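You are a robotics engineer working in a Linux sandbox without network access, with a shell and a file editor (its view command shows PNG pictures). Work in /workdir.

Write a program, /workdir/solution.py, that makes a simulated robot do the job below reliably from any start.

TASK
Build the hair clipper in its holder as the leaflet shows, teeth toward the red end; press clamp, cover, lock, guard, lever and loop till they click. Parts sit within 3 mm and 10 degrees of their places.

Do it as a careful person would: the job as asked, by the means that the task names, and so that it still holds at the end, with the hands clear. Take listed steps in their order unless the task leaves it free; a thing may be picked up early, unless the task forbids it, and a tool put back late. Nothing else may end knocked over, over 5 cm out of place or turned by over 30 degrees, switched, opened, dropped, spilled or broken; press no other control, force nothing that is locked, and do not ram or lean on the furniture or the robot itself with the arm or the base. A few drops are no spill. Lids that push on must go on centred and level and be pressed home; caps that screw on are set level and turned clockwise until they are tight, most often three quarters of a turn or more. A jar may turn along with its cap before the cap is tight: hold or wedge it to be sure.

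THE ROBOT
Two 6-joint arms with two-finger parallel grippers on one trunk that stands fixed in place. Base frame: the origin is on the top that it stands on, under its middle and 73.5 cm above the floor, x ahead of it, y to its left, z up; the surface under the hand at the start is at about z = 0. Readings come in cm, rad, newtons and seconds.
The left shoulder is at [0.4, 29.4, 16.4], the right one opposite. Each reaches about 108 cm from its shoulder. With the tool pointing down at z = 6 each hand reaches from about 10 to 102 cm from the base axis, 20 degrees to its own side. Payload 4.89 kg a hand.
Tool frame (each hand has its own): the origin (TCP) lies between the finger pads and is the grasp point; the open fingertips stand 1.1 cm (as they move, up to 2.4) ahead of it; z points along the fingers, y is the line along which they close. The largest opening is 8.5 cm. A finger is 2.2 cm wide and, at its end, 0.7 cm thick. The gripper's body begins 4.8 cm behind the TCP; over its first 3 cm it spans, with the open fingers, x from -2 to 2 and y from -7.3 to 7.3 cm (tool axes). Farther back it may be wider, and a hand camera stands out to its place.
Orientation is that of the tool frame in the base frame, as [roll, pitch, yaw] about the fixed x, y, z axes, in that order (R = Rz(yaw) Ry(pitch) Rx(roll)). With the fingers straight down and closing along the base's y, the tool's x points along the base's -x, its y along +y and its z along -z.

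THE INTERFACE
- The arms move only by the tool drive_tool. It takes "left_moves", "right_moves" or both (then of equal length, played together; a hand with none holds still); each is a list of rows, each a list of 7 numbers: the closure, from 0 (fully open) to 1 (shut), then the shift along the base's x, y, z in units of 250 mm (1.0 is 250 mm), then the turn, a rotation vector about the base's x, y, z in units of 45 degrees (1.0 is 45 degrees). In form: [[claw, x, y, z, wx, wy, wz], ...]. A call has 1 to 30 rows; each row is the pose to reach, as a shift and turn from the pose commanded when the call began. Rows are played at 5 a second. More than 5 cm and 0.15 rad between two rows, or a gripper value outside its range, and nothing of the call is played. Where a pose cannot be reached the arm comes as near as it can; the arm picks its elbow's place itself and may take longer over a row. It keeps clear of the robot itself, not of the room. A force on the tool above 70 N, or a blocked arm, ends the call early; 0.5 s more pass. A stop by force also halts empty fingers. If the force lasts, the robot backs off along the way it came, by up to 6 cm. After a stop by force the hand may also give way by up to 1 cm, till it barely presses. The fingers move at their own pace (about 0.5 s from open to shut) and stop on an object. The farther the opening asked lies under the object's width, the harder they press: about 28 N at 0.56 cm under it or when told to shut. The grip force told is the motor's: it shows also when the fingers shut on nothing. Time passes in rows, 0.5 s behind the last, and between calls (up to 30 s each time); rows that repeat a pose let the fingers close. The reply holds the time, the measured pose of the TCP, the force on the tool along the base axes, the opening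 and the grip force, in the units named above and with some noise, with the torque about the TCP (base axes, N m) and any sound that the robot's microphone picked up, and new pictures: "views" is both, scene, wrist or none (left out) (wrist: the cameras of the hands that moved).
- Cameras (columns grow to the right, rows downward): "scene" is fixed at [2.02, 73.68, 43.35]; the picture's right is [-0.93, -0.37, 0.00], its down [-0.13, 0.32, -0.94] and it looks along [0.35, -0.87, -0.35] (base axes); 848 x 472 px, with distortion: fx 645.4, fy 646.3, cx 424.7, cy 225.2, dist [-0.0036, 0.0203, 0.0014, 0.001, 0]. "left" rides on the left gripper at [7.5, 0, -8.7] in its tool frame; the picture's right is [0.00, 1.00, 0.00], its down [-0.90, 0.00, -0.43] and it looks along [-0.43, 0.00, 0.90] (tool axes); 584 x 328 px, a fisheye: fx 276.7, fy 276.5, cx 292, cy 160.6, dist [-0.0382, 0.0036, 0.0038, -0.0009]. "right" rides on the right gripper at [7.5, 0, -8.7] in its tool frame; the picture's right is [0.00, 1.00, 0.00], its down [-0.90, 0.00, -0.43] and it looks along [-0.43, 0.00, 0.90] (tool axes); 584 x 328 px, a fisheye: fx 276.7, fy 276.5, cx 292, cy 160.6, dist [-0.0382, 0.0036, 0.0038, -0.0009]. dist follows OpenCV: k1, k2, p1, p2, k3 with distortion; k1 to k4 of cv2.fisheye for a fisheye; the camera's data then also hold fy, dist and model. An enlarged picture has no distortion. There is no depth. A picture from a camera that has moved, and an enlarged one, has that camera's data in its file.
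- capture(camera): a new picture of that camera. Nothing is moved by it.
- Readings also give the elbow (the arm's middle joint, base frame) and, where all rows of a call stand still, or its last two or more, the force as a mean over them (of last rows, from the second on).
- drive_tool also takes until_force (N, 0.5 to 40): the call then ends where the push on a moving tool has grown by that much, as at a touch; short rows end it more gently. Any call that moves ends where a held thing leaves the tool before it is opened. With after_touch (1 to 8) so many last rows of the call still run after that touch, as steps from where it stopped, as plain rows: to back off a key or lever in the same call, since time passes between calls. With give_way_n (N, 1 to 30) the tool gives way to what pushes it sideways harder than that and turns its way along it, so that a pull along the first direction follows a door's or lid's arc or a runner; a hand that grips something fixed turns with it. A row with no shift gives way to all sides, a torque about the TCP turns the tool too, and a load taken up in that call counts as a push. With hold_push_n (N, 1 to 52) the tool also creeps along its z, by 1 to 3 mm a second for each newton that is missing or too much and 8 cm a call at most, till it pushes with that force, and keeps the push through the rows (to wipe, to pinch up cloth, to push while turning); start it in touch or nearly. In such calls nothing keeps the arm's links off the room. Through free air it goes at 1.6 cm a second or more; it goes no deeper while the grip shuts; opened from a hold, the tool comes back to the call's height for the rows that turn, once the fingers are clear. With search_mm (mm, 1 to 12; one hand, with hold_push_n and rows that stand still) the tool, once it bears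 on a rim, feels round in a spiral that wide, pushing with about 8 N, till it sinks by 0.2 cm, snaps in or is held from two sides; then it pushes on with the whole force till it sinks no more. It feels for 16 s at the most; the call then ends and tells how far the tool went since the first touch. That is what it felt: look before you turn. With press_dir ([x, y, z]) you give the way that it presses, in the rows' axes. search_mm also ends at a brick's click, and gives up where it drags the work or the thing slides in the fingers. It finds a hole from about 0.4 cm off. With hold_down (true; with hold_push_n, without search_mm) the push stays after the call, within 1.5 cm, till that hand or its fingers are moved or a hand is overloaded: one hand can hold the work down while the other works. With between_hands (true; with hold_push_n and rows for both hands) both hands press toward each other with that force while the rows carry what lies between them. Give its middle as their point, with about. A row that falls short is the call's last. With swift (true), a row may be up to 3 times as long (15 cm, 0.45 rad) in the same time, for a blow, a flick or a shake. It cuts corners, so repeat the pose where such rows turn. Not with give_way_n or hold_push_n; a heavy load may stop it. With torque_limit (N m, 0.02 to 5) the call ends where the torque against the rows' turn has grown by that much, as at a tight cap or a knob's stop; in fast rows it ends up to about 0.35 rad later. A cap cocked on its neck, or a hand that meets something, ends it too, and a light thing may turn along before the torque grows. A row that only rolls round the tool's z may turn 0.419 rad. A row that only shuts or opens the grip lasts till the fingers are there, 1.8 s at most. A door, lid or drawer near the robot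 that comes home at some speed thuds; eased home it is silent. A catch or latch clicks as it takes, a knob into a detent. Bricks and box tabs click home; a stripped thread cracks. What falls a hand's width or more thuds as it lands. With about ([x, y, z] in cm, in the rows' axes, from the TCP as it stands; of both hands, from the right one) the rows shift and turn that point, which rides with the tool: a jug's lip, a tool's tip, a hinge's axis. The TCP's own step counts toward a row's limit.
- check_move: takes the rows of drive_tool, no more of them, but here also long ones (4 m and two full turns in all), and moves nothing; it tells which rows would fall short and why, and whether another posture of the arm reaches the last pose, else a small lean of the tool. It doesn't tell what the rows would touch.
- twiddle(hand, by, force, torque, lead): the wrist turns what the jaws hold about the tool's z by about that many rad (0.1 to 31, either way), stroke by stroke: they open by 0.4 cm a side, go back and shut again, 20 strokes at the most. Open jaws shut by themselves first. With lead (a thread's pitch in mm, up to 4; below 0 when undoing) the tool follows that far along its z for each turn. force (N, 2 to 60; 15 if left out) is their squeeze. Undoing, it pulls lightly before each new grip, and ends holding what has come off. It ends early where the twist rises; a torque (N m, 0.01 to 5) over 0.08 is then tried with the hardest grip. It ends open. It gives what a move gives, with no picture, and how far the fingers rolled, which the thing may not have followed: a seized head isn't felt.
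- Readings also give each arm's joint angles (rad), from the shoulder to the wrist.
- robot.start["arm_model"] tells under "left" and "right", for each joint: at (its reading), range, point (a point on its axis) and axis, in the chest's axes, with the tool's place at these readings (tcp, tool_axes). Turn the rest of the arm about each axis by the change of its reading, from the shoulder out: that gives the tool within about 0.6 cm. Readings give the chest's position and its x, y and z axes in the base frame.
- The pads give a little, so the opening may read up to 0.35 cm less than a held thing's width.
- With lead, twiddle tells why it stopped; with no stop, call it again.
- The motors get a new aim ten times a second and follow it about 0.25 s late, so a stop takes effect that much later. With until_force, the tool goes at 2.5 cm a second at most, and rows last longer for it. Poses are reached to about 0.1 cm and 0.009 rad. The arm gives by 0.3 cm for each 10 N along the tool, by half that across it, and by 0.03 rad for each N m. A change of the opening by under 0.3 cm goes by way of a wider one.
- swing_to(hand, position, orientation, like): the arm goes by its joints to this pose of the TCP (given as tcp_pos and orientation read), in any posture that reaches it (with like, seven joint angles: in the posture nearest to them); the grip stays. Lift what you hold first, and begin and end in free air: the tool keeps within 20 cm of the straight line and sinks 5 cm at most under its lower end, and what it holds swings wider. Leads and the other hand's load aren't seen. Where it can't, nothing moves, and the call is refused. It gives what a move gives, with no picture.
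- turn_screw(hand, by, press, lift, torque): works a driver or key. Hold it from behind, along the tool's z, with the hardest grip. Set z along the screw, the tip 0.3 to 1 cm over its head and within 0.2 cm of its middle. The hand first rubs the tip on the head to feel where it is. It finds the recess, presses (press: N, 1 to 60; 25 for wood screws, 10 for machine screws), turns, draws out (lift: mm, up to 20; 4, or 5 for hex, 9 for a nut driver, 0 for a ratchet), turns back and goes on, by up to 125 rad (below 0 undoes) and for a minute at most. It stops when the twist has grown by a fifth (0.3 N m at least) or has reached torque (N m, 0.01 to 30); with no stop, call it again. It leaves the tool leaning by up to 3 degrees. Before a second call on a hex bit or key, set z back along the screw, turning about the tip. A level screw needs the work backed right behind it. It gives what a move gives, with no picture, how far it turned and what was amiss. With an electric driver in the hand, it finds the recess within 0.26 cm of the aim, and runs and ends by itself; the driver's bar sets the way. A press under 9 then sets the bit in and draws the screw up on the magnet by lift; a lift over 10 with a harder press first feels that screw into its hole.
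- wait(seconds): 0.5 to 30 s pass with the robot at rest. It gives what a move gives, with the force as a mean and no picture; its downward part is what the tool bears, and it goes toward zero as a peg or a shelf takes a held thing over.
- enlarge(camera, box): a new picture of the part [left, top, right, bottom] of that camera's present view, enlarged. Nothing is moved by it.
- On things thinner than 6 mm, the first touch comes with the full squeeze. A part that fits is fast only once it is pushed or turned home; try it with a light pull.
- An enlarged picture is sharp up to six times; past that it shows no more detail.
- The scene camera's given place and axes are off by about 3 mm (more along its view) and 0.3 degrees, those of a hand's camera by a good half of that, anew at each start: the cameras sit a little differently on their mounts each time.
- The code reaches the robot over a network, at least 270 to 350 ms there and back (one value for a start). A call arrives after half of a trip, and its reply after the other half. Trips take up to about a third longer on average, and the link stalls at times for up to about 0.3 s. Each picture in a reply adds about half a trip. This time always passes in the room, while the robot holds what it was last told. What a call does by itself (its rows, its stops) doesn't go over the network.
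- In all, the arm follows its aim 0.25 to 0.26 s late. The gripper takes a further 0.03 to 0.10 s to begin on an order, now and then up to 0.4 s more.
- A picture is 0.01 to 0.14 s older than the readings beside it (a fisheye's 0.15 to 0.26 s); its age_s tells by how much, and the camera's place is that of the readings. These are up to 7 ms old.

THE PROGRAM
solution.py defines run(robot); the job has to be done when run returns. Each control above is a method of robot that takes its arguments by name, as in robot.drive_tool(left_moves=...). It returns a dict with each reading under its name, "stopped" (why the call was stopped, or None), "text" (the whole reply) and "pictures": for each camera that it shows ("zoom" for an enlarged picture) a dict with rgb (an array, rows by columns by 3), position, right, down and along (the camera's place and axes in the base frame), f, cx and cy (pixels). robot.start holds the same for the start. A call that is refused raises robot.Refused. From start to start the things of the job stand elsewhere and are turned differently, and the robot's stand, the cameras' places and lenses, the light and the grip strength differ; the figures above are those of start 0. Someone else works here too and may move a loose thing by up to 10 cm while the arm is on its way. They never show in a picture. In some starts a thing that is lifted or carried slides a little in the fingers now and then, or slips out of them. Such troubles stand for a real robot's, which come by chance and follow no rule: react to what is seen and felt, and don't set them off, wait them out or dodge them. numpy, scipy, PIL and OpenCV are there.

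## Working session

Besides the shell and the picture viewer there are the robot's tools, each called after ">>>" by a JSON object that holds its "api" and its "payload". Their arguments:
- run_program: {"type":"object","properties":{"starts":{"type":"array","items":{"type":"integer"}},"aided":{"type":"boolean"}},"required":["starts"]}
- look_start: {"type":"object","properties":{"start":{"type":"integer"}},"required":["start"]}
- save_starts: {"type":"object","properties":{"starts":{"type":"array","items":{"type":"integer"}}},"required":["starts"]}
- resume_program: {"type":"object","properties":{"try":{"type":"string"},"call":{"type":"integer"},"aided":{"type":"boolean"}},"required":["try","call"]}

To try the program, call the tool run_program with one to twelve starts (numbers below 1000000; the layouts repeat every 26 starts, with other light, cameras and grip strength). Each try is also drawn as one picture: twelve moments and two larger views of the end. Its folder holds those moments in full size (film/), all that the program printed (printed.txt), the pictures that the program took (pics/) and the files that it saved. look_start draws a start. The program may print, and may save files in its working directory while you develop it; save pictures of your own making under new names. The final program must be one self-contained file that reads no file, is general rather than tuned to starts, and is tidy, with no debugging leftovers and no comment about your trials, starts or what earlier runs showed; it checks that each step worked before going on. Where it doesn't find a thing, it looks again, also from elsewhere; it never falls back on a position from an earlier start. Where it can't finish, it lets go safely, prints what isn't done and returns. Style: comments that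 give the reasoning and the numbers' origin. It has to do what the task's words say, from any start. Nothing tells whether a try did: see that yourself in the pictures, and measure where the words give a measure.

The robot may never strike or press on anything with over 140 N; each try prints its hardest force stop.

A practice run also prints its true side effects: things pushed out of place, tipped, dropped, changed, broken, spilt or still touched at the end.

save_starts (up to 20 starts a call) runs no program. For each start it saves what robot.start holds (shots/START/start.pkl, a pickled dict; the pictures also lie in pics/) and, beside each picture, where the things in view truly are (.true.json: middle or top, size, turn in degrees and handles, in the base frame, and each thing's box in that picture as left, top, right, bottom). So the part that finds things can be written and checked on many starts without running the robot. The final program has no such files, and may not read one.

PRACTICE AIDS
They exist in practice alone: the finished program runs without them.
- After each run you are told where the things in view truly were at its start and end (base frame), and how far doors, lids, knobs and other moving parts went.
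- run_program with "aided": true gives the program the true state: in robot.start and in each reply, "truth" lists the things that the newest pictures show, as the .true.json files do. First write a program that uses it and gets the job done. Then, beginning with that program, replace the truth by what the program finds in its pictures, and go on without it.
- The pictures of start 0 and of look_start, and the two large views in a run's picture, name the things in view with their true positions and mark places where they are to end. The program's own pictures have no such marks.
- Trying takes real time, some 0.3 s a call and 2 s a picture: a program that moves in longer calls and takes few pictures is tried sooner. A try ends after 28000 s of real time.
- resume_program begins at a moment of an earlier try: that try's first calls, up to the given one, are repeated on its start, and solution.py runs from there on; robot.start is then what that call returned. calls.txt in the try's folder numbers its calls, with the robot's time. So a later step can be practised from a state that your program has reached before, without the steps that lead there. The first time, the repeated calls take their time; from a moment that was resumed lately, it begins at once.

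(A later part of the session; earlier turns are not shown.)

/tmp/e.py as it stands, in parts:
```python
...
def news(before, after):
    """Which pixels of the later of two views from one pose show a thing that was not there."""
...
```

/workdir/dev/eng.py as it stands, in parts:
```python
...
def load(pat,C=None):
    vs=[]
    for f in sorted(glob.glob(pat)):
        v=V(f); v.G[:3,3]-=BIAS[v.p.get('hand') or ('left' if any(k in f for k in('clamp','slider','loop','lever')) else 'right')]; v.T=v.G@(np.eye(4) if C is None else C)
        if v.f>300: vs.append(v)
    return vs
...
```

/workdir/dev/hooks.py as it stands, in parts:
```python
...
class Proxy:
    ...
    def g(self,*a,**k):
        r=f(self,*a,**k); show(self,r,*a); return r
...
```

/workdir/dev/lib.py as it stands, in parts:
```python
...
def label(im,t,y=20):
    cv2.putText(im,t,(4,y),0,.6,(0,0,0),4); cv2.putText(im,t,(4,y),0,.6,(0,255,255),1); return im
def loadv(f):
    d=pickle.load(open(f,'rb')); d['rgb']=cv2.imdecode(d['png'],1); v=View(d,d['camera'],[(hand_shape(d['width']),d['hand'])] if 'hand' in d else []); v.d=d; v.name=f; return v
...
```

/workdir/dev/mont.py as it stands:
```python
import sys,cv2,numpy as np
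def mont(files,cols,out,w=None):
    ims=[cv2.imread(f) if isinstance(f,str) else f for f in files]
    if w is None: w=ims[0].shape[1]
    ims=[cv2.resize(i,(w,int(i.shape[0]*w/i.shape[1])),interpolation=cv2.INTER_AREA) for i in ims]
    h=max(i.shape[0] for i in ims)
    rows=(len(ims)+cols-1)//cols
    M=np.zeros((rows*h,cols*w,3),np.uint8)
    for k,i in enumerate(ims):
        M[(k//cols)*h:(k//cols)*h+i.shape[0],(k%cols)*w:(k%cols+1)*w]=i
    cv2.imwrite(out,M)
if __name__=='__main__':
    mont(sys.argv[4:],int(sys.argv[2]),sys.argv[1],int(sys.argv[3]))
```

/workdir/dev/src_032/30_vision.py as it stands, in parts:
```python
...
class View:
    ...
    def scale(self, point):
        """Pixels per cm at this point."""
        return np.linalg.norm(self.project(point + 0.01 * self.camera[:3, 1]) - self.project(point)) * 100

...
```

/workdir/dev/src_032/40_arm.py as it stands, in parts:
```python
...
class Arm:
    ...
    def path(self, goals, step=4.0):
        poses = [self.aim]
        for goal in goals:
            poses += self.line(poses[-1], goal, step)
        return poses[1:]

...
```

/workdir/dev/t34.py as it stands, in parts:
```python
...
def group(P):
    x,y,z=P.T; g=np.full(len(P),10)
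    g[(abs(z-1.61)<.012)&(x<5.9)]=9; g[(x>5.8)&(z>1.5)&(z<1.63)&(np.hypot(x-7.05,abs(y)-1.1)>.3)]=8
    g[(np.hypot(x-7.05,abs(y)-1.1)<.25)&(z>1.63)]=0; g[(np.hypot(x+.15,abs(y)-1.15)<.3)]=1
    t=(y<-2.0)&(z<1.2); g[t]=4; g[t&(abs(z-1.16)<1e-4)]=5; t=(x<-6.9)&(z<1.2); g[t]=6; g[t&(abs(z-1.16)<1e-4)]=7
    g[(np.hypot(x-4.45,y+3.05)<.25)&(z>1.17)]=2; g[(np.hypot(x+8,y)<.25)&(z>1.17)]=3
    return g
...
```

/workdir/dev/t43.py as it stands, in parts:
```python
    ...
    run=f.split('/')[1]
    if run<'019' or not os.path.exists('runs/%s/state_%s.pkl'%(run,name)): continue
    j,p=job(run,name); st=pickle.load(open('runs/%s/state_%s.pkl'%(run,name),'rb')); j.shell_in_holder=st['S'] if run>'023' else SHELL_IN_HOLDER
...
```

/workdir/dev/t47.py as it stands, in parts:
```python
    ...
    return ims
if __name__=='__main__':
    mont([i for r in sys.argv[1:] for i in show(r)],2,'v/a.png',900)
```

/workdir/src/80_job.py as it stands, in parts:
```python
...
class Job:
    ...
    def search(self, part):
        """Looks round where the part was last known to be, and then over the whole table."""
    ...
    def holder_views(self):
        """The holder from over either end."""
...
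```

```bash
cd /workdir && ls runs/033_start23 | grep -E "^(24[0-9]|25[0-9])" | head -30; cat dev/raw.py; ls dev | tail -40; grep -n "def loadv" -A12 dev/lib.py
```

```text
240_steel-plate_holder_views.jpg
240_steel-plate_holder_views.pkl
241_steel-plate_holder_views.jpg
241_steel-plate_holder_views.pkl
242_steel-plate_recognise.jpg
242_steel-plate_recognise.pkl
243_steel-plate_grasp.jpg
243_steel-plate_grasp.pkl
244_steel-plate_grasp.jpg
244_steel-plate_grasp.pkl
245_steel-plate_holder_views.jpg
245_steel-plate_holder_views.pkl
246_steel-plate_holder_views.jpg
246_steel-plate_holder_views.pkl
247_steel-plate_holder_views.jpg
247_steel-plate_holder_views.pkl
248_steel-plate_holder_views.jpg
248_steel-plate_holder_views.pkl
249_steel-plate_holder_views.jpg
249_steel-plate_holder_views.pkl
250_steel-plate_holder_views.jpg
250_steel-plate_holder_views.pkl
251_steel-plate_holder_views.jpg
251_steel-plate_holder_views.pkl
252_steel-plate_holder_views.jpg
252_steel-plate_holder_views.pkl
253_steel-plate_holder_views.jpg
253_steel-plate_holder_views.pkl
254_steel-plate_holder_views.jpg
254_steel-plate_holder_views.pkl
from lib import *
ims=[label(cv2.resize(loadv(f).rgb[...,::-1],(int(sys.argv[2]),)*2),f.split('/')[1][4:]+' '+f.split('/')[-1][:-4][:22]) for f in sys.argv[3:]]
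mont(ims,int(sys.argv[1]),'v/a.png')
t2.py
t20.py
t21.py
t22.py
t23.py
t24.py
t25.py
t26.py
t27.py
t28.py
t29.py
t3.py
t30.py
t31.py
t32.py
t33.py
t34.py
t35.py
t36.py
t37.py
t38.py
t4.py
t40.py
t41.py
t42.py
t43.py
t44.py
t45.py
t46.py
t47.py
t48.py
t49.py
t5.py
t50.py
t6.py
t7.py
t8.py
t9.py
tab.py
unused.py
14:def loadv(f):
15-    d=pickle.load(open(f,'rb')); d['rgb']=cv2.imdecode(d['png'],1); v=View(d,d['camera'],[(hand_shape(d['width']),d['hand'])] if 'hand' in d else []); v.d=d; v.name=f; return v
16-def loadp(run,n,width=None):
17-    f=glob.glob('/workdir/runs/%s/pics/%03d_*.png'%(run,int(n)))[0]; d=json.load(open(f[:-3]+'json')); d['rgb']=cv2.imread(f)[...,::-1]
18-    C=np.eye(4); C[:3,:3]=Rotation.from_matrix(np.c_[d['right'],d['down'],d['along']]).as_matrix(); C[:3,3]=d['position']
19-    v=View(d,C,[] if width is None else [(hand_shape(width),C@inv(CAMERA))]); v.d=d; v.hand=C@inv(CAMERA); return v
```

```bash
cd /workdir && cat src/30_vision.py src/55_find.py
```

```text
# ---------------------------------------------------------------- seeing

class View:
    """A picture, the pose of its camera (x right, y down, z along), and the (shape, pose) pairs that hide things."""

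    def __init__(self, picture, camera, hiders=()):
        self.rgb = np.ascontiguousarray(picture["rgb"])
        self.camera, self.hiders = camera, list(hiders)
        self.size = np.array(self.rgb.shape[1::-1])
        self.focal = np.array([picture["f"], picture.get("fy", picture["f"])], float)
        self.centre = np.array([picture["cx"], picture["cy"]], float)
        self.fisheye = np.array(picture["dist"][:4], float) if picture.get("model") == "fisheye" else None
        self.smooth = cv2.GaussianBlur(self.rgb.astype(np.float32), (0, 0), 0.9)

    def project(self, points):
        P = (np.asarray(points, float) - self.camera[:3, 3]) @ self.camera[:3, :3]
        if self.fisheye is None:
            return self.centre + self.focal * P[..., :2] / np.maximum(P[..., 2:], 1e-3)
        radius = np.linalg.norm(P[..., :2], axis=-1, keepdims=True) + 1e-12
        angle = np.arctan2(radius, P[..., 2:])
        return self.centre + self.focal * P[..., :2] / radius * self.bent(angle)

    def bent(self, angle):
        return angle * np.polyval(np.r_[self.fisheye[::-1], 1], angle ** 2)

    def meet(self, pixels, z):
        """Where the rays of these pixels meet the level z."""
        q = (np.asarray(pixels, float) - self.centre) / self.focal
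        if self.fisheye is not None:
            radius = np.linalg.norm(q, axis=-1, keepdims=True) + 1e-12
            angles = np.linspace(0, 1.45, 200)
            q = q / radius * np.tan(np.interp(radius, self.bent(angles), angles))
        ray = np.concatenate([q, np.ones_like(q[..., :1])], -1) @ self.camera[:3, :3].T
        return self.camera[:3, 3] + ray * (z - self.camera[2, 3]) / ray[..., 2:]

    def scale(self, point):
        """Pixels per cm at this point."""
        return np.linalg.norm(self.project(point + 0.01 * self.camera[:3, 1]) - self.project(point)) * 100

    def inside(self, pixels, margin=3):
        return ((pixels >= margin) & (pixels < self.size - margin - 1)).all(-1)

    def sample(self, pixels):
        Q = np.asarray(pixels, np.float32)
        return cv2.remap(self.smooth, Q[..., 0], Q[..., 1], cv2.INTER_LINEAR, borderMode=cv2.BORDER_REPLICATE)

    def edges_of(self, shape, T, hiders=()):
        """The shape's edge points in sight (own frame), their pixels, and the edges' normals in the picture."""
        eye = apply(inv(T), self.camera[:3, 3])
        points, facing = shape.facing(eye)
        seen = np.flatnonzero(facing)
        seen = seen[~shape.hides(points[seen], eye)]
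        for other, place in self.hiders + list(hiders):
            back = inv(place)
            seen = seen[~other.hides(apply(back @ T, points[seen]), apply(back, self.camera[:3, 3]))]
        pixels = self.project(apply(T, points[seen]))
        along = self.project(apply(T, points[seen] + 0.01 * shape.tangents[seen])) - pixels
        return points[seen], pixels, unit(np.c_[-along[:, 1], along[:, 0]])

    def nearest_edges(self, pixels, normals, reach):
        """For each pixel: how far along its normal the likeliest edge lies, and how clear that is (0 to 1)."""
        steps = np.arange(-np.ceil(reach) - 1, np.ceil(reach) + 1.01, 0.5)
        line = pixels[:, None] + normals[:, None] * steps[:, None]
        along = np.c_[normals[:, 1], -normals[:, 0]][:, None]
        before, middle, after = (self.sample(line + d * along) for d in (-1.5, 0, 1.5))
        profile = (before + middle + after) / 3
        across = np.linalg.norm(profile[:, 2:] - profile[:, :-2], axis=2)
        # A true edge changes across the line and not along it.
        clear = np.maximum(0, across - 0.5 * np.linalg.norm(after - before, axis=2)[:, 1:-1])[:, 1:-1]
        peak = (across[:, 1:-1] >= across[:, :-2]) & (across[:, 1:-1] > across[:, 2:])
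        merit = peak * clear ** 0.7 * np.exp(-(steps[2:-2] / reach) ** 2)
        rows, best = np.arange(len(pixels)), merit.argmax(1)
        a, b, c = (across[rows, best + k] for k in range(3))
        offset = steps[best + 2] + 0.25 * np.clip((a - c) / np.minimum(a - 2 * b + c, -1e-6), -1, 1)
        strength = (clear * peak)[rows, best] ** 2
        return offset, strength / (strength + FAINT ** 2)


FAINT = 4.0         # grey levels per pixel: an edge this faint counts half; the cameras' grain stays under it
EDGE_ERROR = 0.06   # cm: what one edge point is worth, given that its neighbours share the model's error


def matches(view, shape, T, reach, hiders=()):
    """Edge points (own frame), where the picture has them, their normals and weights; reach in cm."""
    points, pixels, normals = view.edges_of(shape, T, hiders)
    keep = view.inside(pixels)
    points, pixels, normals = points[keep], pixels[keep], normals[keep]
    if not len(points):
        return points, pixels, normals, np.zeros(0)
    offset, weight = view.nearest_edges(pixels, normals, max(2.0, reach * view.scale(apply(T, points.mean(0)))))
    return points, pixels + normals * offset[:, None], normals, weight


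def settle(misfit, weight, v, spread, tolerance):
    """Robust Gauss-Newton steps on misfit(v) (cm), with v held near zero by its spread."""
    free = np.flatnonzero(spread)
    for _ in range(4):
        r = misfit(v)
        J = np.array([(misfit(v + 1e-4 * np.eye(len(v))[k]) - r) / 1e-4 for k in free]).T
        w = weight / (1 + (r / tolerance) ** 2) / EDGE_ERROR ** 2
        v = v.copy()
        v[free] -= np.linalg.solve(J.T @ (J * w[:, None]) + np.diag(spread[free] ** -2.0),
                                   J.T @ (w * r) + v[free] / spread[free] ** 2)
    return v


def fit(view, shape, start, spread, hiders=(), about=None, reaches=(0.2, 0.12, 0.07, 0.05)):
    """Lays the shape's edges on the picture's. spread: how far it may shift (cm) and turn (rad) in the frame
    about. Gives the pose and the share of the edges that were found there."""
    about = start if about is None else about
    spread, rest, v = np.array(spread, float), inv(about) @ start, np.zeros(6)
    for reach in reaches:
        T = about @ twist(v) @ rest
        points, pixels, normals, weight = matches(view, shape, T, reach, hiders)
        if len(points) < 8:
            return start, 0.0
        scale = view.scale(apply(T, points.mean(0)))

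        def misfit(u):
            return ((view.project(apply(about @ twist(u) @ rest, points)) - pixels) * normals).sum(1) / scale
        v = settle(misfit, weight, v, spread, max(0.3 * reach, 0.6 / scale))
    return about @ twist(v) @ rest, float(np.mean(weight * np.exp(-(misfit(v) / max(0.035, 1 / scale)) ** 2)))


def scan(view, shape, poses, radius, grain, keep):
    """Tries each pose at every level shift up to radius, in steps of grain (cm); gives the best (merit, pose)."""
    middle = apply(poses[0], shape.middle)
    scale = view.scale(middle)
    shrink = min(1.0, 1 / (grain * scale))
    span, half = int(np.ceil(radius * scale * shrink)), int((radius + 1.3 * shape.reach) * scale * shrink) + 4
    small = cv2.resize(view.rgb, None, fx=shrink, fy=shrink, interpolation=cv2.INTER_AREA)
    origin = np.round(view.project(middle) * shrink) - half
    small = cv2.warpAffine(small, np.c_[np.eye(2), -origin], (2 * half + 1,) * 2, borderMode=cv2.BORDER_REPLICATE)
    gy, gx = np.gradient(cv2.GaussianBlur(small.astype(np.float32), (0, 0), 0.6), axis=(0, 1))
    xx, xy, yy = (gx * gx).sum(2), (gx * gy).sum(2), (gy * gy).sum(2)
    # For twelve ways: how much more the colour changes that way than at right angles to it.
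    maps = np.array([(xx - yy) * np.cos(a) + 2 * xy * np.sin(a) for a in np.arange(12) * np.pi / 6], np.float32)
    maps = np.maximum(maps / (xx + yy + (1.5 * FAINT) ** 2), -0.2)
    in_picture = view.inside((np.dstack(np.indices(xx.shape)[::-1]) + origin) / shrink, 0)
    windows = np.lib.stride_tricks.sliding_window_view(maps * in_picture, (2 * span + 1,) * 2, (1, 2))
    found = []
    for T in poses:
        _, pixels, normals = view.edges_of(shape, T)
        if len(pixels) < 8:
            continue
        every = 1 + len(pixels) // 250
        corner = np.round((pixels[::every] + 0.5) * shrink - 0.5 - origin).astype(int) - span
        corner = np.clip(corner, 0, 2 * (half - span))
        way = np.round(np.arctan2(normals[::every, 1], normals[::every, 0]) * 12 / np.pi).astype(int) % 12
        merit = windows[way, corner[:, 1], corner[:, 0]].mean(0)
        # Shadows, highlights and evenly spaced teeth give side peaks, and the true one need not be the highest.
        peaks = np.argwhere(merit == cv2.dilate(merit, np.ones((5, 5))))
        middle = apply(T, shape.middle)
        for peak in peaks[np.argsort(-merit[tuple(peaks.T)])[:3]]:
            shift = view.meet(view.project(middle) + (peak[::-1] - span) / shrink, middle[2]) - middle
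            found.append((float(merit[tuple(peak)]), pose(*shift) @ T))
    best = []
    for merit, T in sorted(found, key=lambda f: -f[0]):
        if len(best) < keep and all(apart(shape, T, other) > 3.5 * grain for _, other in best):
            best.append((merit, T))
    return best


def apart(shape, A, B):
    """How far the shape's farthest point moves between two poses."""
    return np.linalg.norm(apply(A, shape.hull) - apply(B, shape.hull), axis=1).max()


def turned(shape, T, turns):
    """The shape at T turned about the vertical through its middle, by each of the turns."""
    pivot = shape.pivot(T)
    return [pivot @ pose(yaw=turn) @ inv(pivot) @ T for turn in turns]


def placings(view, shape, near, radius, turns, keep):
    """The shape's best fits in the stance of the pose near, within radius of it and turned by one of the turns."""
    pixel = 1 / view.scale(apply(near, shape.middle))
    grain, fits = max(0.06, shape.reach / 30, radius / 40, pixel), []
    for _, T in scan(view, shape, turned(shape, near, turns), radius, grain, keep):
        if grain > max(0.1, pixel):
            T = (scan(view, shape, turned(shape, T, np.arange(-3, 3.1, 0.75)), 2 * grain, 0.08, 1) or [(0, T)])[0][1]
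        fits.append(fit(view, shape, T, [0.3, 0.3, 0, 0, 0, 0.1], about=shape.pivot(T)))
    return fits


def place_of(view, shape, near, radius, turns):
    return max(placings(view, shape, near, radius, turns, 5), key=lambda f: f[1], default=(near, 0.0))


def imprint(view, shape, T):
    """The shape's clear edges just as this enlarged picture has them. That holds from this viewpoint only, but it
    is free of the model's errors, which would else pass for a slide of the part in the fingers."""
    points, pixels, normals, weight = matches(view, shape, T, 0.06)
    clear, camera = weight > 0.7, inv(T) @ view.camera
    depth = apply(inv(camera), points[clear])[:, 2:]
    copy = Shape(shape.spacing)
    copy.points = apply(camera, np.c_[(pixels[clear] - view.centre) / view.focal * depth, depth])
    copy.tangents = normals[clear, ::-1] * [1, -1] @ camera[:3, :2].T
    copy.n1 = copy.n2 = unit(camera[:3, 3] - copy.points)
    copy.radius, copy.kind = np.zeros(len(depth)), np.full(len(depth), MARK)
    return copy


# ---------------------------------------------------------------- finding things on the table

TABLE_BACK = -4.0       # the robot stands at the table's back edge
LEFT_END = 62.0         # of the part of the table that is searched
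# The parts' mean colours against the table's, as tones_of gives them.
TONES = {"shell": (-.64, -.07, .1), "slider": (-.13, .57, -.51), "board": (-.17, -.28, -.2), "motor": (.23, -.03, 0),
         "battery": (.04, -.38, .5), "clamp": (.42, .07, -.88), "cover": (-.21, -.06, .06), "block": (.67, -.04, .01),
         "gold plate": (.24, .14, -.66), "steel plate": (.56, -.04, .04), "lock": (-.39, .8, -.02),
         "guard": (-.35, -.1, .11), "lever": (.36, -.07, .05), "loop": (-.24, -.61, .06)}


def log_colours(view, points):
    """The logarithm of the colour at each of a two-dimensional array of points, and which of them are in sight."""
    pixels = view.project(points)
    return np.log(view.sample(pixels) + 8), view.inside(pixels)


def find_leaflets(views):
    """The poses of the leaflets on their stands, by the rim of the bright paper against the dark table."""
    slope = unit(np.r_[0, np.subtract(LEAFLET_SECTION[2], LEAFLET_SECTION[0])])
    foot = np.r_[0, LEAFLET_SECTION[0][0], 0.3]
    rim = [(foot + [x, 0, 0], -slope) for x in np.linspace(-19, 19, 14)]
    # From outside the stand's foot plate ends the bright patch, from inside the sloping sheet does.
    rim += [(foot + [side * LEAFLET_HALF_WIDTH, 0, 0] + way * d, np.array([side, 0, 0]))
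            for side in (1, -1) for way in (slope, np.array([0, 1, 0])) for d in (2, 4, 6, 8)]
    points, outward = np.array(rim).transpose(1, 0, 2)

    def merits(places, offset):
        turns = Rotation.from_euler("z", places[:, 2:], degrees=True).as_matrix()
        merit = []
        for view in views:
            (inner, seen), (outer, also) = (log_colours(view, np.einsum("nij,kj->nki", turns, points + d * outward)
                                                        + (places * [1, 1, 0])[:, None]) for d in (-offset, offset))
            merit.append((np.clip((inner - outer).min(2) / 0.4, -1, 1) * (seen & also)).mean(1))
        return np.max(merit, axis=0)
    places = np.mgrid[40:72:1.5, -40:95:1.5, -105:-74:3.0].reshape(3, -1).T      # a leaflet faces the robot
    merit, found = merits(places, 1.3), []
    while len(found) < 2 and merit.max() > 0.3:
        # On the coarse grid, the lowest row of printed pictures, 5 cm further on, can pass for the rim.
        near = places[merit.argmax()] + np.mgrid[-6:1.9:0.3, -1.8:1.9:0.3, -4:4.1:0.8].reshape(3, -1).T
        x, y, yaw = near[(merits(near, 0.4) + merits(near, 0.8)).argmax()]
        found.append(pose(x, y, 0, yaw))
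        merit[np.abs(places[:, 1] - y) < 2 * LEAFLET_HALF_WIDTH] = 0
    return found


def find_right_edge(view, base):
    """Where the table ends beyond the arm's base: the first line along which its colour steps."""
    ys = np.arange(base[1] - 6.5, base[1] - 28, -0.25)
    colours, _ = log_colours(view, np.array([[(x, y, 0) for x in np.arange(18, 50.0)] for y in ys]))
    steps = np.median(np.linalg.norm(colours[4:] - colours[:-4], axis=2), axis=1)
    return ys[2 + np.argmax(steps > min(0.1, 0.5 * steps.max()))]


def find_holder(view, shape):
    """The holder is the one wooden thing that is over 6 cm wide; its x points to the red end."""
    grid = np.mgrid[12:50:0.25, -40:40:0.25, 2:3].reshape(3, 152, 320).transpose(1, 2, 0)
    colours, seen = log_colours(view, grid)
    warmth = colours[..., 0] - colours[..., 2]
    wood = ((warmth > np.median(warmth) + 0.25) & seen).astype(np.uint8)
    wood = cv2.morphologyEx(cv2.morphologyEx(wood, cv2.MORPH_CLOSE, np.ones((3, 3))), cv2.MORPH_OPEN,
                            cv2.getStructuringElement(cv2.MORPH_ELLIPSE, (25, 25)))
    count, labels = cv2.connectedComponents(wood)
    T, quality = max((place_of(view, shape, pose(*grid[labels == label].mean(0)[:2]), 3, np.arange(0, 360, 2.0))
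                      for label in range(1, count)), key=lambda f: f[1], default=(None, 0))
    if quality < 0.2:
        return None
    ends = [T, T @ pose(yaw=180)]
    tops = [apply(end, [(x, y, 3.86) for x in (7.3, 7.9, 8.5) for y in (-0.8, 0, 0.8)]) for end in ends]
    colours, _ = log_colours(view, np.array(tops))
    return ends[(colours[..., 0] - colours[..., 1]).max(1).argmax()]


def free_table(view, room, balls, solids):
    """Which pixels show the table or what lies loose on it. balls: the arms. solids: (corners, pose)."""
    pixels = np.dstack(np.meshgrid(*(np.arange(n) for n in view.size)))
    x, y, _ = view.meet(pixels, 0).transpose(2, 0, 1)
    free = ((x > TABLE_BACK) & (x < room.front) & (y > room.right + 1) & (y < LEFT_END + 4)).astype(np.uint8)
    cube = np.array(list(np.ndindex(3, 3, 3))) - 1.0
    hulls = [ball[:3] + ball[3] * unit(cube) for ball in balls] + [apply(T, corners) for corners, T in solids]
    for hull in hulls:
        if ((hull - view.camera[:3, 3]) @ view.camera[:3, 2]).min() > 1:
            cv2.fillConvexPoly(free, cv2.convexHull(view.project(hull).astype(np.int32)), 0)
    return cv2.erode(free, np.ones((9, 9))) > 0


def spots(view, free):
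    """The outlines (pixels) of what stands out from the table by its sharp edges."""
    slope = np.linalg.norm(np.concatenate(np.gradient(np.log(view.smooth + 8), axis=(0, 1)), axis=2), axis=2)
    edges = ((slope > max(0.05, 4 * np.median(slope[free]))) & free).astype(np.uint8)
    edges = cv2.morphologyEx(edges, cv2.MORPH_CLOSE, np.ones((5, 5)))
    return [outline[:, 0] for outline in cv2.findContours(edges, cv2.RETR_EXTERNAL, cv2.CHAIN_APPROX_SIMPLE)[0]]


def tones_of(view, free):
    """Each pixel's colour against the table's, which takes out the light's: as brightness, redness and blueness."""
    colours = np.log(view.smooth + 8)
    red, green, blue = (colours - np.median(colours[free], axis=0)).transpose(2, 0, 1)
    return np.dstack([green, red - green, blue - green])


def off_tone(part, tone):
    """How unlike the part's a tone is, in units of what lamps and cameras do to it."""
    usual = np.array(TONES[part.name])
    return np.linalg.norm((tone - usual) / np.r_[0.22, 0.05 + 0.2 * np.abs(usual[1:]).max() * np.ones(2)], axis=-1)


def merit_of(view, tones, part, T, quality):
    """How well a fit explains the picture: the share of edges found, less for a wrong colour or what is cut off."""
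    pixels = view.project(apply(T, part.shape.inner))
    seen = view.inside(pixels)
    if seen.mean() < 0.5:
        return 0.0
    column, row = pixels[seen].astype(int).T
    return quality * seen.mean() * np.exp(-(off_tone(part, tones[row, column].mean(0)) / 4) ** 2)


def sightings(view, free, parts):
    """The ways to explain a spot on the table by one of the parts, as (merit, part, pose)."""
    tones, found = tones_of(view, free), []
    scale = view.scale(view.meet(view.size / 2, 0))
    marked = [(cv2.minAreaRect(view.meet(outline, 0.8)[:, :2].astype(np.float32)),
               np.nonzero(cv2.fillPoly(np.zeros(free.shape, np.uint8), [outline], 1))) for outline in spots(view, free)]
    for part, stance in [(part, stance) for part in parts for stance in part.stances()]:
        width, length = np.sort(np.ptp(apply(stance, part.shape.hull)[:, :2], axis=0))
        blurred = cv2.blur(tones, (1 + int(0.6 * width * scale),) * 2)
        turns = np.arange(0, 360 / part.fold if upright(stance) else 360, 4 if length > 6 else 9)
        for (middle, sides, _), (rows, columns) in marked:
            off = off_tone(part, blurred[rows, columns])
            if min(sides) < 0.7 * width or max(sides) < 0.7 * length or off.min() > 3:
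                continue
            # Shadows make a spot about 2 cm larger than its part; a still larger one holds several things.
            near, radius, trust = middle, abs(max(sides) - length) / 2 + 0.5, 1.0
            if radius > 2.3 + length / 4:
                likeliest = columns[off.argmin()], rows[off.argmin()]
                near, radius, trust = view.meet(likeliest, 1)[:2], length / 2 + 0.5, 0.8
            found += [(trust * merit_of(view, tones, part, T, quality), part, T)
                      for T, quality in placings(view, part.shape, pose(*near) @ stance, radius, turns, 2)]
    return [(merit, part, T) for merit, part, T in found if merit > 0.6 * part.enough]


def share_out(found, lying):
    """Adds to lying (part: pose) each part's best sighting that no better one has claimed."""
    def within(part, T, other, U):
        middle = np.r_[apply(T, part.shape.middle), 0][None]
        return gap_to_box(middle, U, other.low - [0, 0, 3], other.high + [0, 0, 3]) < 0.3
    # Chance fits a small part more easily than a large one.
    for _, part, T in sorted(found, key=lambda f: -f[0] - 0.02 * f[1].shape.reach):
        if part not in lying and not any(within(part, T, *other) or within(*other, part, T) for other in lying.items()):
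            lying[part] = T


def recognised(view, part, before):
    """The pose of the part within 2 cm of where it was before, and the share of its edges that were found."""
    shape, near = part.shape, pose(*apply(before, part.shape.middle)[:2])

    def share(found):
        """In doubt, the part lies the same way up as before."""
        return found[1] + 0.04 * (found[0][:3, 2] @ before[:3, 2] > 0.8)

    def support(found):
        """A stance that shows few edges fits by chance more easily than one that shows many."""
        return (share(found) - 0.3) * np.sqrt(len(view.edges_of(shape, found[0])[0]))
    stances = part.stances() + [shape.stance(before)] * (not upright(before))
    best = max((place_of(view, shape, near @ stance, 2, np.arange(0, 360, 4.0)) for stance in stances), key=support)
    # Look-alikes can crowd the true pose out of a scan, so each quarter turn gets a chance of its own.
    fits = [place_of(view, shape, best[0], 0.7, (turn - 3, turn, turn + 3)) for turn in (0, 90, 180, 270)]
    T, quality = max(best, *fits, key=share if upright(best[0]) else support)
    return (contact_first(view, part, T) if part.name == "battery" else T), quality


def contact_first(view, battery, T):
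    """A half turn about any of its axes changes the battery in little but where its gold contact is."""
    contact, middle = np.array([(2.1, 0, 1.93), (2.41, 0, 1.2), (2.3, 0.75, 1.82), (2.3, -0.75, 1.82)]), pose(z=0.95)

    def goldness(U):
        colours = log_colours(view, apply(U, contact)[None])[0][0]
        return (colours[:, 0] - colours[:, 2]) @ ~battery.shape.hides(contact, apply(inv(U), view.camera[:3, 3]))
    flips = [(1, 1, 1), (-1, -1, 1)] + [(1, -1, -1), (-1, 1, -1)] * battery.fallen
    return max((T @ middle @ np.diag([*flip, 1.0]) @ inv(middle) for flip in flips), key=goldness)
```

```bash
cd /workdir && cat dev/lib.py | head -40; cat > dev/t51.py <<'E'
from lib import *
import re
def cases():
    out=[]
    for log in sorted(glob.glob('runs/03[3-9]*/log.txt')):
        run=os.path.dirname(log); part=None; last=None
        for l in open(log):
            if l.startswith('== '): part=l[3:].split(' t ')[0]
            m=re.search(r'perched .*views (\d+) (\d+)',l)
            if m:
                b,a=map(int,m.groups()); g=lambda n:glob.glob('%s/%03d_*holder_views.pkl'%(run,n))[0]
                t=re.search(r"truth \(array\(\[(.*?)\]\), 'tilt', (\d+)",l)
                truth=np.array([float(x) for x in t.group(1).split(',')]) if t else None
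                key=(part,None if truth is None else tuple(truth.round(0)))
                same=key==last; last=key
                H=pickle.load(open('%s/state_%s.pkl'%(run,part.replace(' ','-')),'rb'))['H']
                out.append(dict(run=run[5:],part=part,b=[g(b),g(b+1)],a=[g(a),g(a+1)],truth=truth,tilt=t and int(t.group(2)),H=H,same=same,n=a,got=l.split('perched')[1].split('truth')[0]))
    return out
if __name__=='__main__':
    C=cases(); print(len(C))
    ims=[]
    for c in C:
        if c['same'] and 'None' in c['got']: continue
        print(len(ims)//2,c['run'],c['part'],c['n'],c['truth'],c['tilt'],c['got'].replace('array',''))
        ims+=[0,0]
E
python3 dev/t51.py
```

```text
import glob,pickle,json,sys,time,os
sys.path.insert(0,'/workdir/dev')
from mont import mont
for _f in sorted(glob.glob('/workdir/src/*.py')): exec(compile(open(_f).read(),_f,'exec'))
np.set_printoptions(precision=3,suppress=True,linewidth=200)
def draw(v,items,scale=1,hiders=(),col=(255,0,255),im=None):
    if im is None: im=cv2.resize(v.rgb[...,::-1],None,fx=scale,fy=scale,interpolation=cv2.INTER_CUBIC)
    for m,T in items:
        _,uv,_=v.edges_of(m,T,hiders)
        for p in uv[v.inside(uv)]: cv2.circle(im,tuple(np.round(((p+.5)*scale-.5)*16).astype(int).tolist()),14,col,-1,cv2.LINE_AA,4)
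    return im
def label(im,t,y=20):
    cv2.putText(im,t,(4,y),0,.6,(0,0,0),4); cv2.putText(im,t,(4,y),0,.6,(0,255,255),1); return im
def loadv(f):
    d=pickle.load(open(f,'rb')); d['rgb']=cv2.imdecode(d['png'],1); v=View(d,d['camera'],[(hand_shape(d['width']),d['hand'])] if 'hand' in d else []); v.d=d; v.name=f; return v
def loadp(run,n,width=None):
    f=glob.glob('/workdir/runs/%s/pics/%03d_*.png'%(run,int(n)))[0]; d=json.load(open(f[:-3]+'json')); d['rgb']=cv2.imread(f)[...,::-1]
    C=np.eye(4); C[:3,:3]=Rotation.from_matrix(np.c_[d['right'],d['down'],d['along']]).as_matrix(); C[:3,3]=d['position']
    v=View(d,C,[] if width is None else [(hand_shape(width),C@inv(CAMERA))]); v.d=d; v.hand=C@inv(CAMERA); return v
116
0 033_start13 lock 92 [5.  0.3 6.7] 25  (([5.4, 0.5, 5.8]), 330) 
1 033_start13 guard 106 [19.6 -2.4  0.9] 0  None 
2 033_start13 lever 118 [ 1.2 -1.   7.1] 0  (([ 1.1, -1. ,  6.8]), 284) 
3 033_start13 lever 120 [1.4 0.1 7.1] 0  (([ 1.5, -0. ,  6.3]), 268) 
4 033_start13 loop 131 [-0.3  7.8  0.5] 0  None 
5 033_start16 lock 95 [ 6.8 -0.1  6.7] 18  (([ 6.7, -0. ,  6.2]), 284) 
6 033_start16 guard 106 [15.9 -0.4  0.8] 178  None 
7 033_start16 guard 112 [29.7  3.7  0.9] 0  None 
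8 033_start16 lever 124 [ 6.6 14.6  0.5] 177  None 
9 033_start16 lever 168 [ 6.6 14.6  0.5] 177  (([ 8.8, -0. ,  6.6]), 320) 
10 033_start16 lever 170 [ 6.6 14.6  0.5] 177  (([ 9.3, -1.1,  6.4]), 76) 
11 033_start16 lever 172 [ 6.6 14.6  0.5] 177  (([8.6, 0.2, 6.2]), 416) 
12 033_start16 lever 194 [ 6.6 14.6  0.5] 177  (([7.7, 2.8, 0.3]), 90) 
13 033_start16 lever 200 [ 6.6 14.6  0.5] 177  (([7.7, 1.7, 0.3]), 103) 
14 033_start16 lever 210 [ 6.6 14.6  0.5] 177  (([7.7, 2.3, 0.3]), 143) 
15 033_start16 lever 212 [ 6.6 14.6  0.5] 177  (([7.8, 1.9, 0.2]), 273) 
16 033_start16 lever 214 [ 6.6 14.6  0.5] 177  (([7.6, 1.9, 0.2]), 208) 
17 033_start16 lever 216 [ 6.6 14.6  0.5] 177  (([7.6, 2. , 0.6]), 38) 
18 033_start20 motor 50 [2.9 0.1 4.9] 26  (([ 2.8, -0.3,  4.8]), 521) 
19 033_start20 battery 62 [-4.5 -0.4  5.7] 44  (([-4.8, -0.1,  4.3]), 942) 
20 033_start20 battery 64 [-4.4 -0.1  5.8] 43  (([-4.7,  0. ,  4.6]), 1025) 
21 033_start20 clamp 77 [6.  1.1 5.2] 90  (([5.8, 0.8, 4.9]), 323) 
22 033_start20 cover 94 [4.  9.1 1. ] 180  (([3.4, 5.5, 8.6]), 1410) 
23 033_start20 cover 96 [4.  9.1 1. ] 180  (([3.2, 5.5, 8.9]), 1543) 
24 033_start20 cover 98 [4.  9.1 1. ] 180  (([3.1, 5.5, 8.9]), 1549) 
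25 033_start20 cover 100 [4.  9.1 1. ] 180  (([3.3, 5.5, 8.8]), 1504) 
26 033_start20 cover 102 [4.  9.1 1. ] 180  (([3.2, 5.5, 8.8]), 1550) 
27 033_start20 cover 104 [4.  9.1 1. ] 180  (([3.3, 5.5, 8.9]), 1454) 
28 033_start20 cover 106 [4.  9.1 1. ] 180  (([3.3, 5.5, 8.1]), 1535) 
29 033_start20 cover 108 [4.  9.1 1. ] 180  (([3.3, 5.5, 8.8]), 1521) 
30 033_start20 cover 110 [4.  9.1 1. ] 180  (([3.3, 5.5, 8.9]), 1505) 
31 033_start23 slider 31 [-4.1 -0.6  4.3] 0  (([-4.2, -0.5,  3.6]), 134) 
32 033_start23 slider 33 [-4.3 -0.6  4.3] 0  (([-4.5, -0.5,  3.6]), 132) 
33 033_start23 board 45 [1.9 8.6 0.6] 0  None 
34 033_start23 motor 58 [ -3.6 -11.5   0.9] 0  None 
35 033_start23 battery 71 [ -0.3 -17.2   1. ] 0  None 
36 033_start23 clamp 92 [ 11.6 -12.6   0.6] 90  None 
37 033_start23 cover 115 [-4.1 -9.9  1. ] 0  None 
38 033_start23 block 127 [13.5  1.2  0.5] 180  (([12.5,  0.4,  3.4]), 204) 
39 033_start23 block 129 [13.5  1.2  0.5] 180  (([12.5,  0.3,  3.6]), 166) 
40 033_start23 block 131 [13.5  1.2  0.5] 180  (([12.5,  0.4,  3.3]), 206) 
41 033_start23 block 133 [13.5  1.2  0.5] 180  (([12.5,  0.4,  3.4]), 188) 
42 033_start23 block 135 [13.5  1.2  0.5] 180  (([12.5,  0.3,  3.4]), 180) 
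43 033_start23 block 137 [13.5  1.2  0.5] 180  (([12.5,  0.5,  3.3]), 225) 
44 033_start23 block 139 [13.5  1.2  0.5] 180  (([12.4,  0.3,  3.6]), 168) 
45 033_start23 block 141 [13.5  1.2  0.5] 180  (([12.5,  0.3,  3.4]), 190) 
46 033_start23 block 143 [13.5  1.2  0.5] 180  (([12.5,  0.3,  3.6]), 161) 
47 033_start23 gold plate 156 [-2.6  3.6  2.9] 64  None 
48 033_start23 gold plate 209 [-2.6  3.6  2.9] 64  (([-1.4,  3.5,  2.6]), 31) 
49 033_start23 gold plate 224 [-2.6  3.7  2.9] 63  (([-4.1,  3.4,  2.9]), 32) 
50 033_start23 gold plate 226 [-2.6  3.7  2.9] 63  (([-3.5,  3.3,  3.3]), 49) 
51 033_start23 gold plate 228 [-2.6  3.5  2.9] 67  (([-2.7,  3.8,  1.9]), 85) 
52 033_start23 gold plate 232 [-1.  10.2  0.1] 0  None 
53 033_start23 steel plate 245 [13.3  0.6  0.8] 18  (([ 7.3, -0.6,  5.7]), 958) 
54 033_start23 steel plate 247 [13.3  0.6  0.8] 18  (([ 7.3, -0.6,  5.8]), 958) 
55 033_start23 steel plate 249 [13.3  0.6  0.8] 18  (([ 7.3, -0.5,  5.4]), 975) 
56 033_start23 steel plate 251 [13.3  0.6  0.8] 18  (([ 7.2, -0.4,  5.1]), 998) 
57 033_start23 steel plate 253 [13.5  0.6  0.8] 17  (([10. ,  0.1,  2.7]), 1753) 
58 033_start23 steel plate 255 [13.6  0.6  0.2] 0  (([ 8. , -0.2,  5.4]), 1254) 
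59 033_start23 steel plate 257 [13.6  0.6  0.2] 0  (([ 8. , -0.2,  5.4]), 1266) 
60 033_start23 steel plate 259 [13.6  0.6  0.2] 0  (([8. , 0.1, 4.8]), 1284) 
61 033_start23 steel plate 261 [13.6  0.6  0.2] 0  (([ 7.9, -0.1,  5. ]), 1298) 
62 033_start23 lock 285 [16.7 -6.1  0.7] 90  None 
63 033_start23 guard 301 [20.5  2.2  0.8] 178  None 
64 033_start23 lever 327 [ 7.9 -1.1  7.6] 3  (([ 7.6, -1. ,  6.9]), 305) 
65 033_start23 lever 329 [7.1 0.1 7.6] 3  (([6.9, 0.2, 7.2]), 308) 
66 033_start23 lever 331 [5.4 0.8 7.7] 0  (([5.3, 0.6, 7.6]), 290) 
67 033_start23 lever 333 [3.9 0.5 7.1] 10  (([3.9, 0.4, 7.3]), 252) 
68 033_start23 lever 335 [3.3 0.3 7.1] 0  (([3.7, 0.4, 7. ]), 454) 
69 033_start23 lever 337 [3.1 0.4 7.1] 0  (([3.2, 0.2, 6.6]), 312) 
70 033_start23 lever 339 [ 3.  -0.1  7.1] 0  (([ 3. , -0.1,  6.7]), 373) 
71 033_start23 lever 341 [ 3.2 -1.4  7.1] 0  (([ 3.4, -1. ,  6.6]), 433) 
72 033_start23 lever 343 [ 3.1 -1.4  7.1] 0  (([ 2.9, -1.3,  6.8]), 327) 
73 033_start23 lever 355 [ 3.1 -1.4  7.1] 0  (([ 2.9, -1.3,  6.5]), 296) 
74 033_start23 lever 367 [ 3.1 -1.4  7.1] 0  (([ 3.3, -1.1,  6.3]), 346) 
75 033_start23 lever 371 [ 3.1 -1.4  7.1] 0  (([ 3.3, -1.2,  6.5]), 374) 
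76 033_start23 lever 383 [ 3.1 -1.4  7.1] 0  (([ 3.2, -1.1,  6.4]), 359) 
77 033_start23 lever 395 [ 3.1 -1.4  7.1] 0  (([ 3.3, -1.2,  6.4]), 360) 
78 033_start23 lever 407 [ 3.1 -1.4  7.1] 0  (([ 2.9, -1.3,  6.6]), 304) 
79 033_start23 lever 418 [ 3.1 -1.4  7.1] 0  (([ 3.1, -1.3,  6.8]), 351) 
80 033_start4 slider 31 [-6.6 -0.6  4. ] 90  (([-6.6, -0.7,  4.2]), 120) 
81 033_start4 slider 33 [-6.2 -0.6  4. ] 90  (([-6.1, -0.7,  3.8]), 119) 
82 033_start4 slider 35 [-6.2 -0.6  4. ] 90  (([-6. , -0.7,  3.4]), 122) 
83 033_start4 slider 37 [-6.2 -0.6  4. ] 90  (([-6.1, -0.6,  3.4]), 124) 
84 033_start4 slider 39 [-6.3 -0.6  4. ] 90  (([-6.4, -0.7,  3.9]), 123) 
85 033_start4 slider 41 [-6.3 -0.6  4. ] 90  (([-6.3, -0.7,  3.8]), 122) 
86 033_start4 slider 43 [-6.3 -0.6  4. ] 90  (([-6.2, -0.7,  3.5]), 125) 
87 033_start4 slider 45 [-6.2 -0.6  4. ] 90  (([-6.2, -0.7,  3.9]), 123) 
88 033_start4 slider 47 [-6.2 -0.6  4. ] 90  (([-6.2, -0.7,  3.7]), 134) 
89 033_start6 lock 96 [ 5.9 -0.6  7. ] 0  (([ 5.6, -0.5,  6.3]), 467) 
90 033_start6 guard 110 [ -7.4 -15.9   0.9] 0  None 
91 033_start6 lever 130 [ 4.5 -1.2  6.7] 115  (([ 4.3, -1.1,  6.1]), 334) 
92 033_start6 lever 132 [  6.2 -15.9   0.6] 90  None 
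93 033_start6 loop 147 [-23.9   3.2   0.5] 180  None 
```

```bash
cd /workdir && cat > dev/t52.py <<'E'
from t51 import *
C=cases()
sel=[(r,int(n)) for r,n in (a.split(':') for a in sys.argv[1:])]
ims=[]
for r,n in sel:
    c=[c for c in C if c['run'].endswith('start'+r) and c['n']==n][0]
    for b,a in zip(c['b'],c['a']):
        b,a=loadv(b),loadv(a); m=news(b,a); im=a.rgb[...,::-1].copy()
        cv2.drawContours(im,cv2.findContours(m,cv2.RETR_EXTERNAL,cv2.CHAIN_APPROX_NONE)[0],-1,(0,255,0),1)
        cut=lambda im:cv2.resize(im[im.shape[0]//4:-im.shape[0]//4],None,fx=700/im.shape[1],fy=700/im.shape[1])
        ims+=[label(cut(im),'%s %s %d'%(r,c['part'],n))]
print(a.size, a.scale(c['H'][:3,3]))
h=max(i.shape[0] for i in ims); ims=[cv2.resize(i,(700,h)) for i in ims]
cv2.imwrite('v/a.png',np.vstack([np.hstack(ims[i:i+2]) for i in range(0,len(ims),2)]))
E
python3 dev/t52.py 23:245 23:156 23:127 23:327
```

```text
[584 584] 15.346859512197852
```

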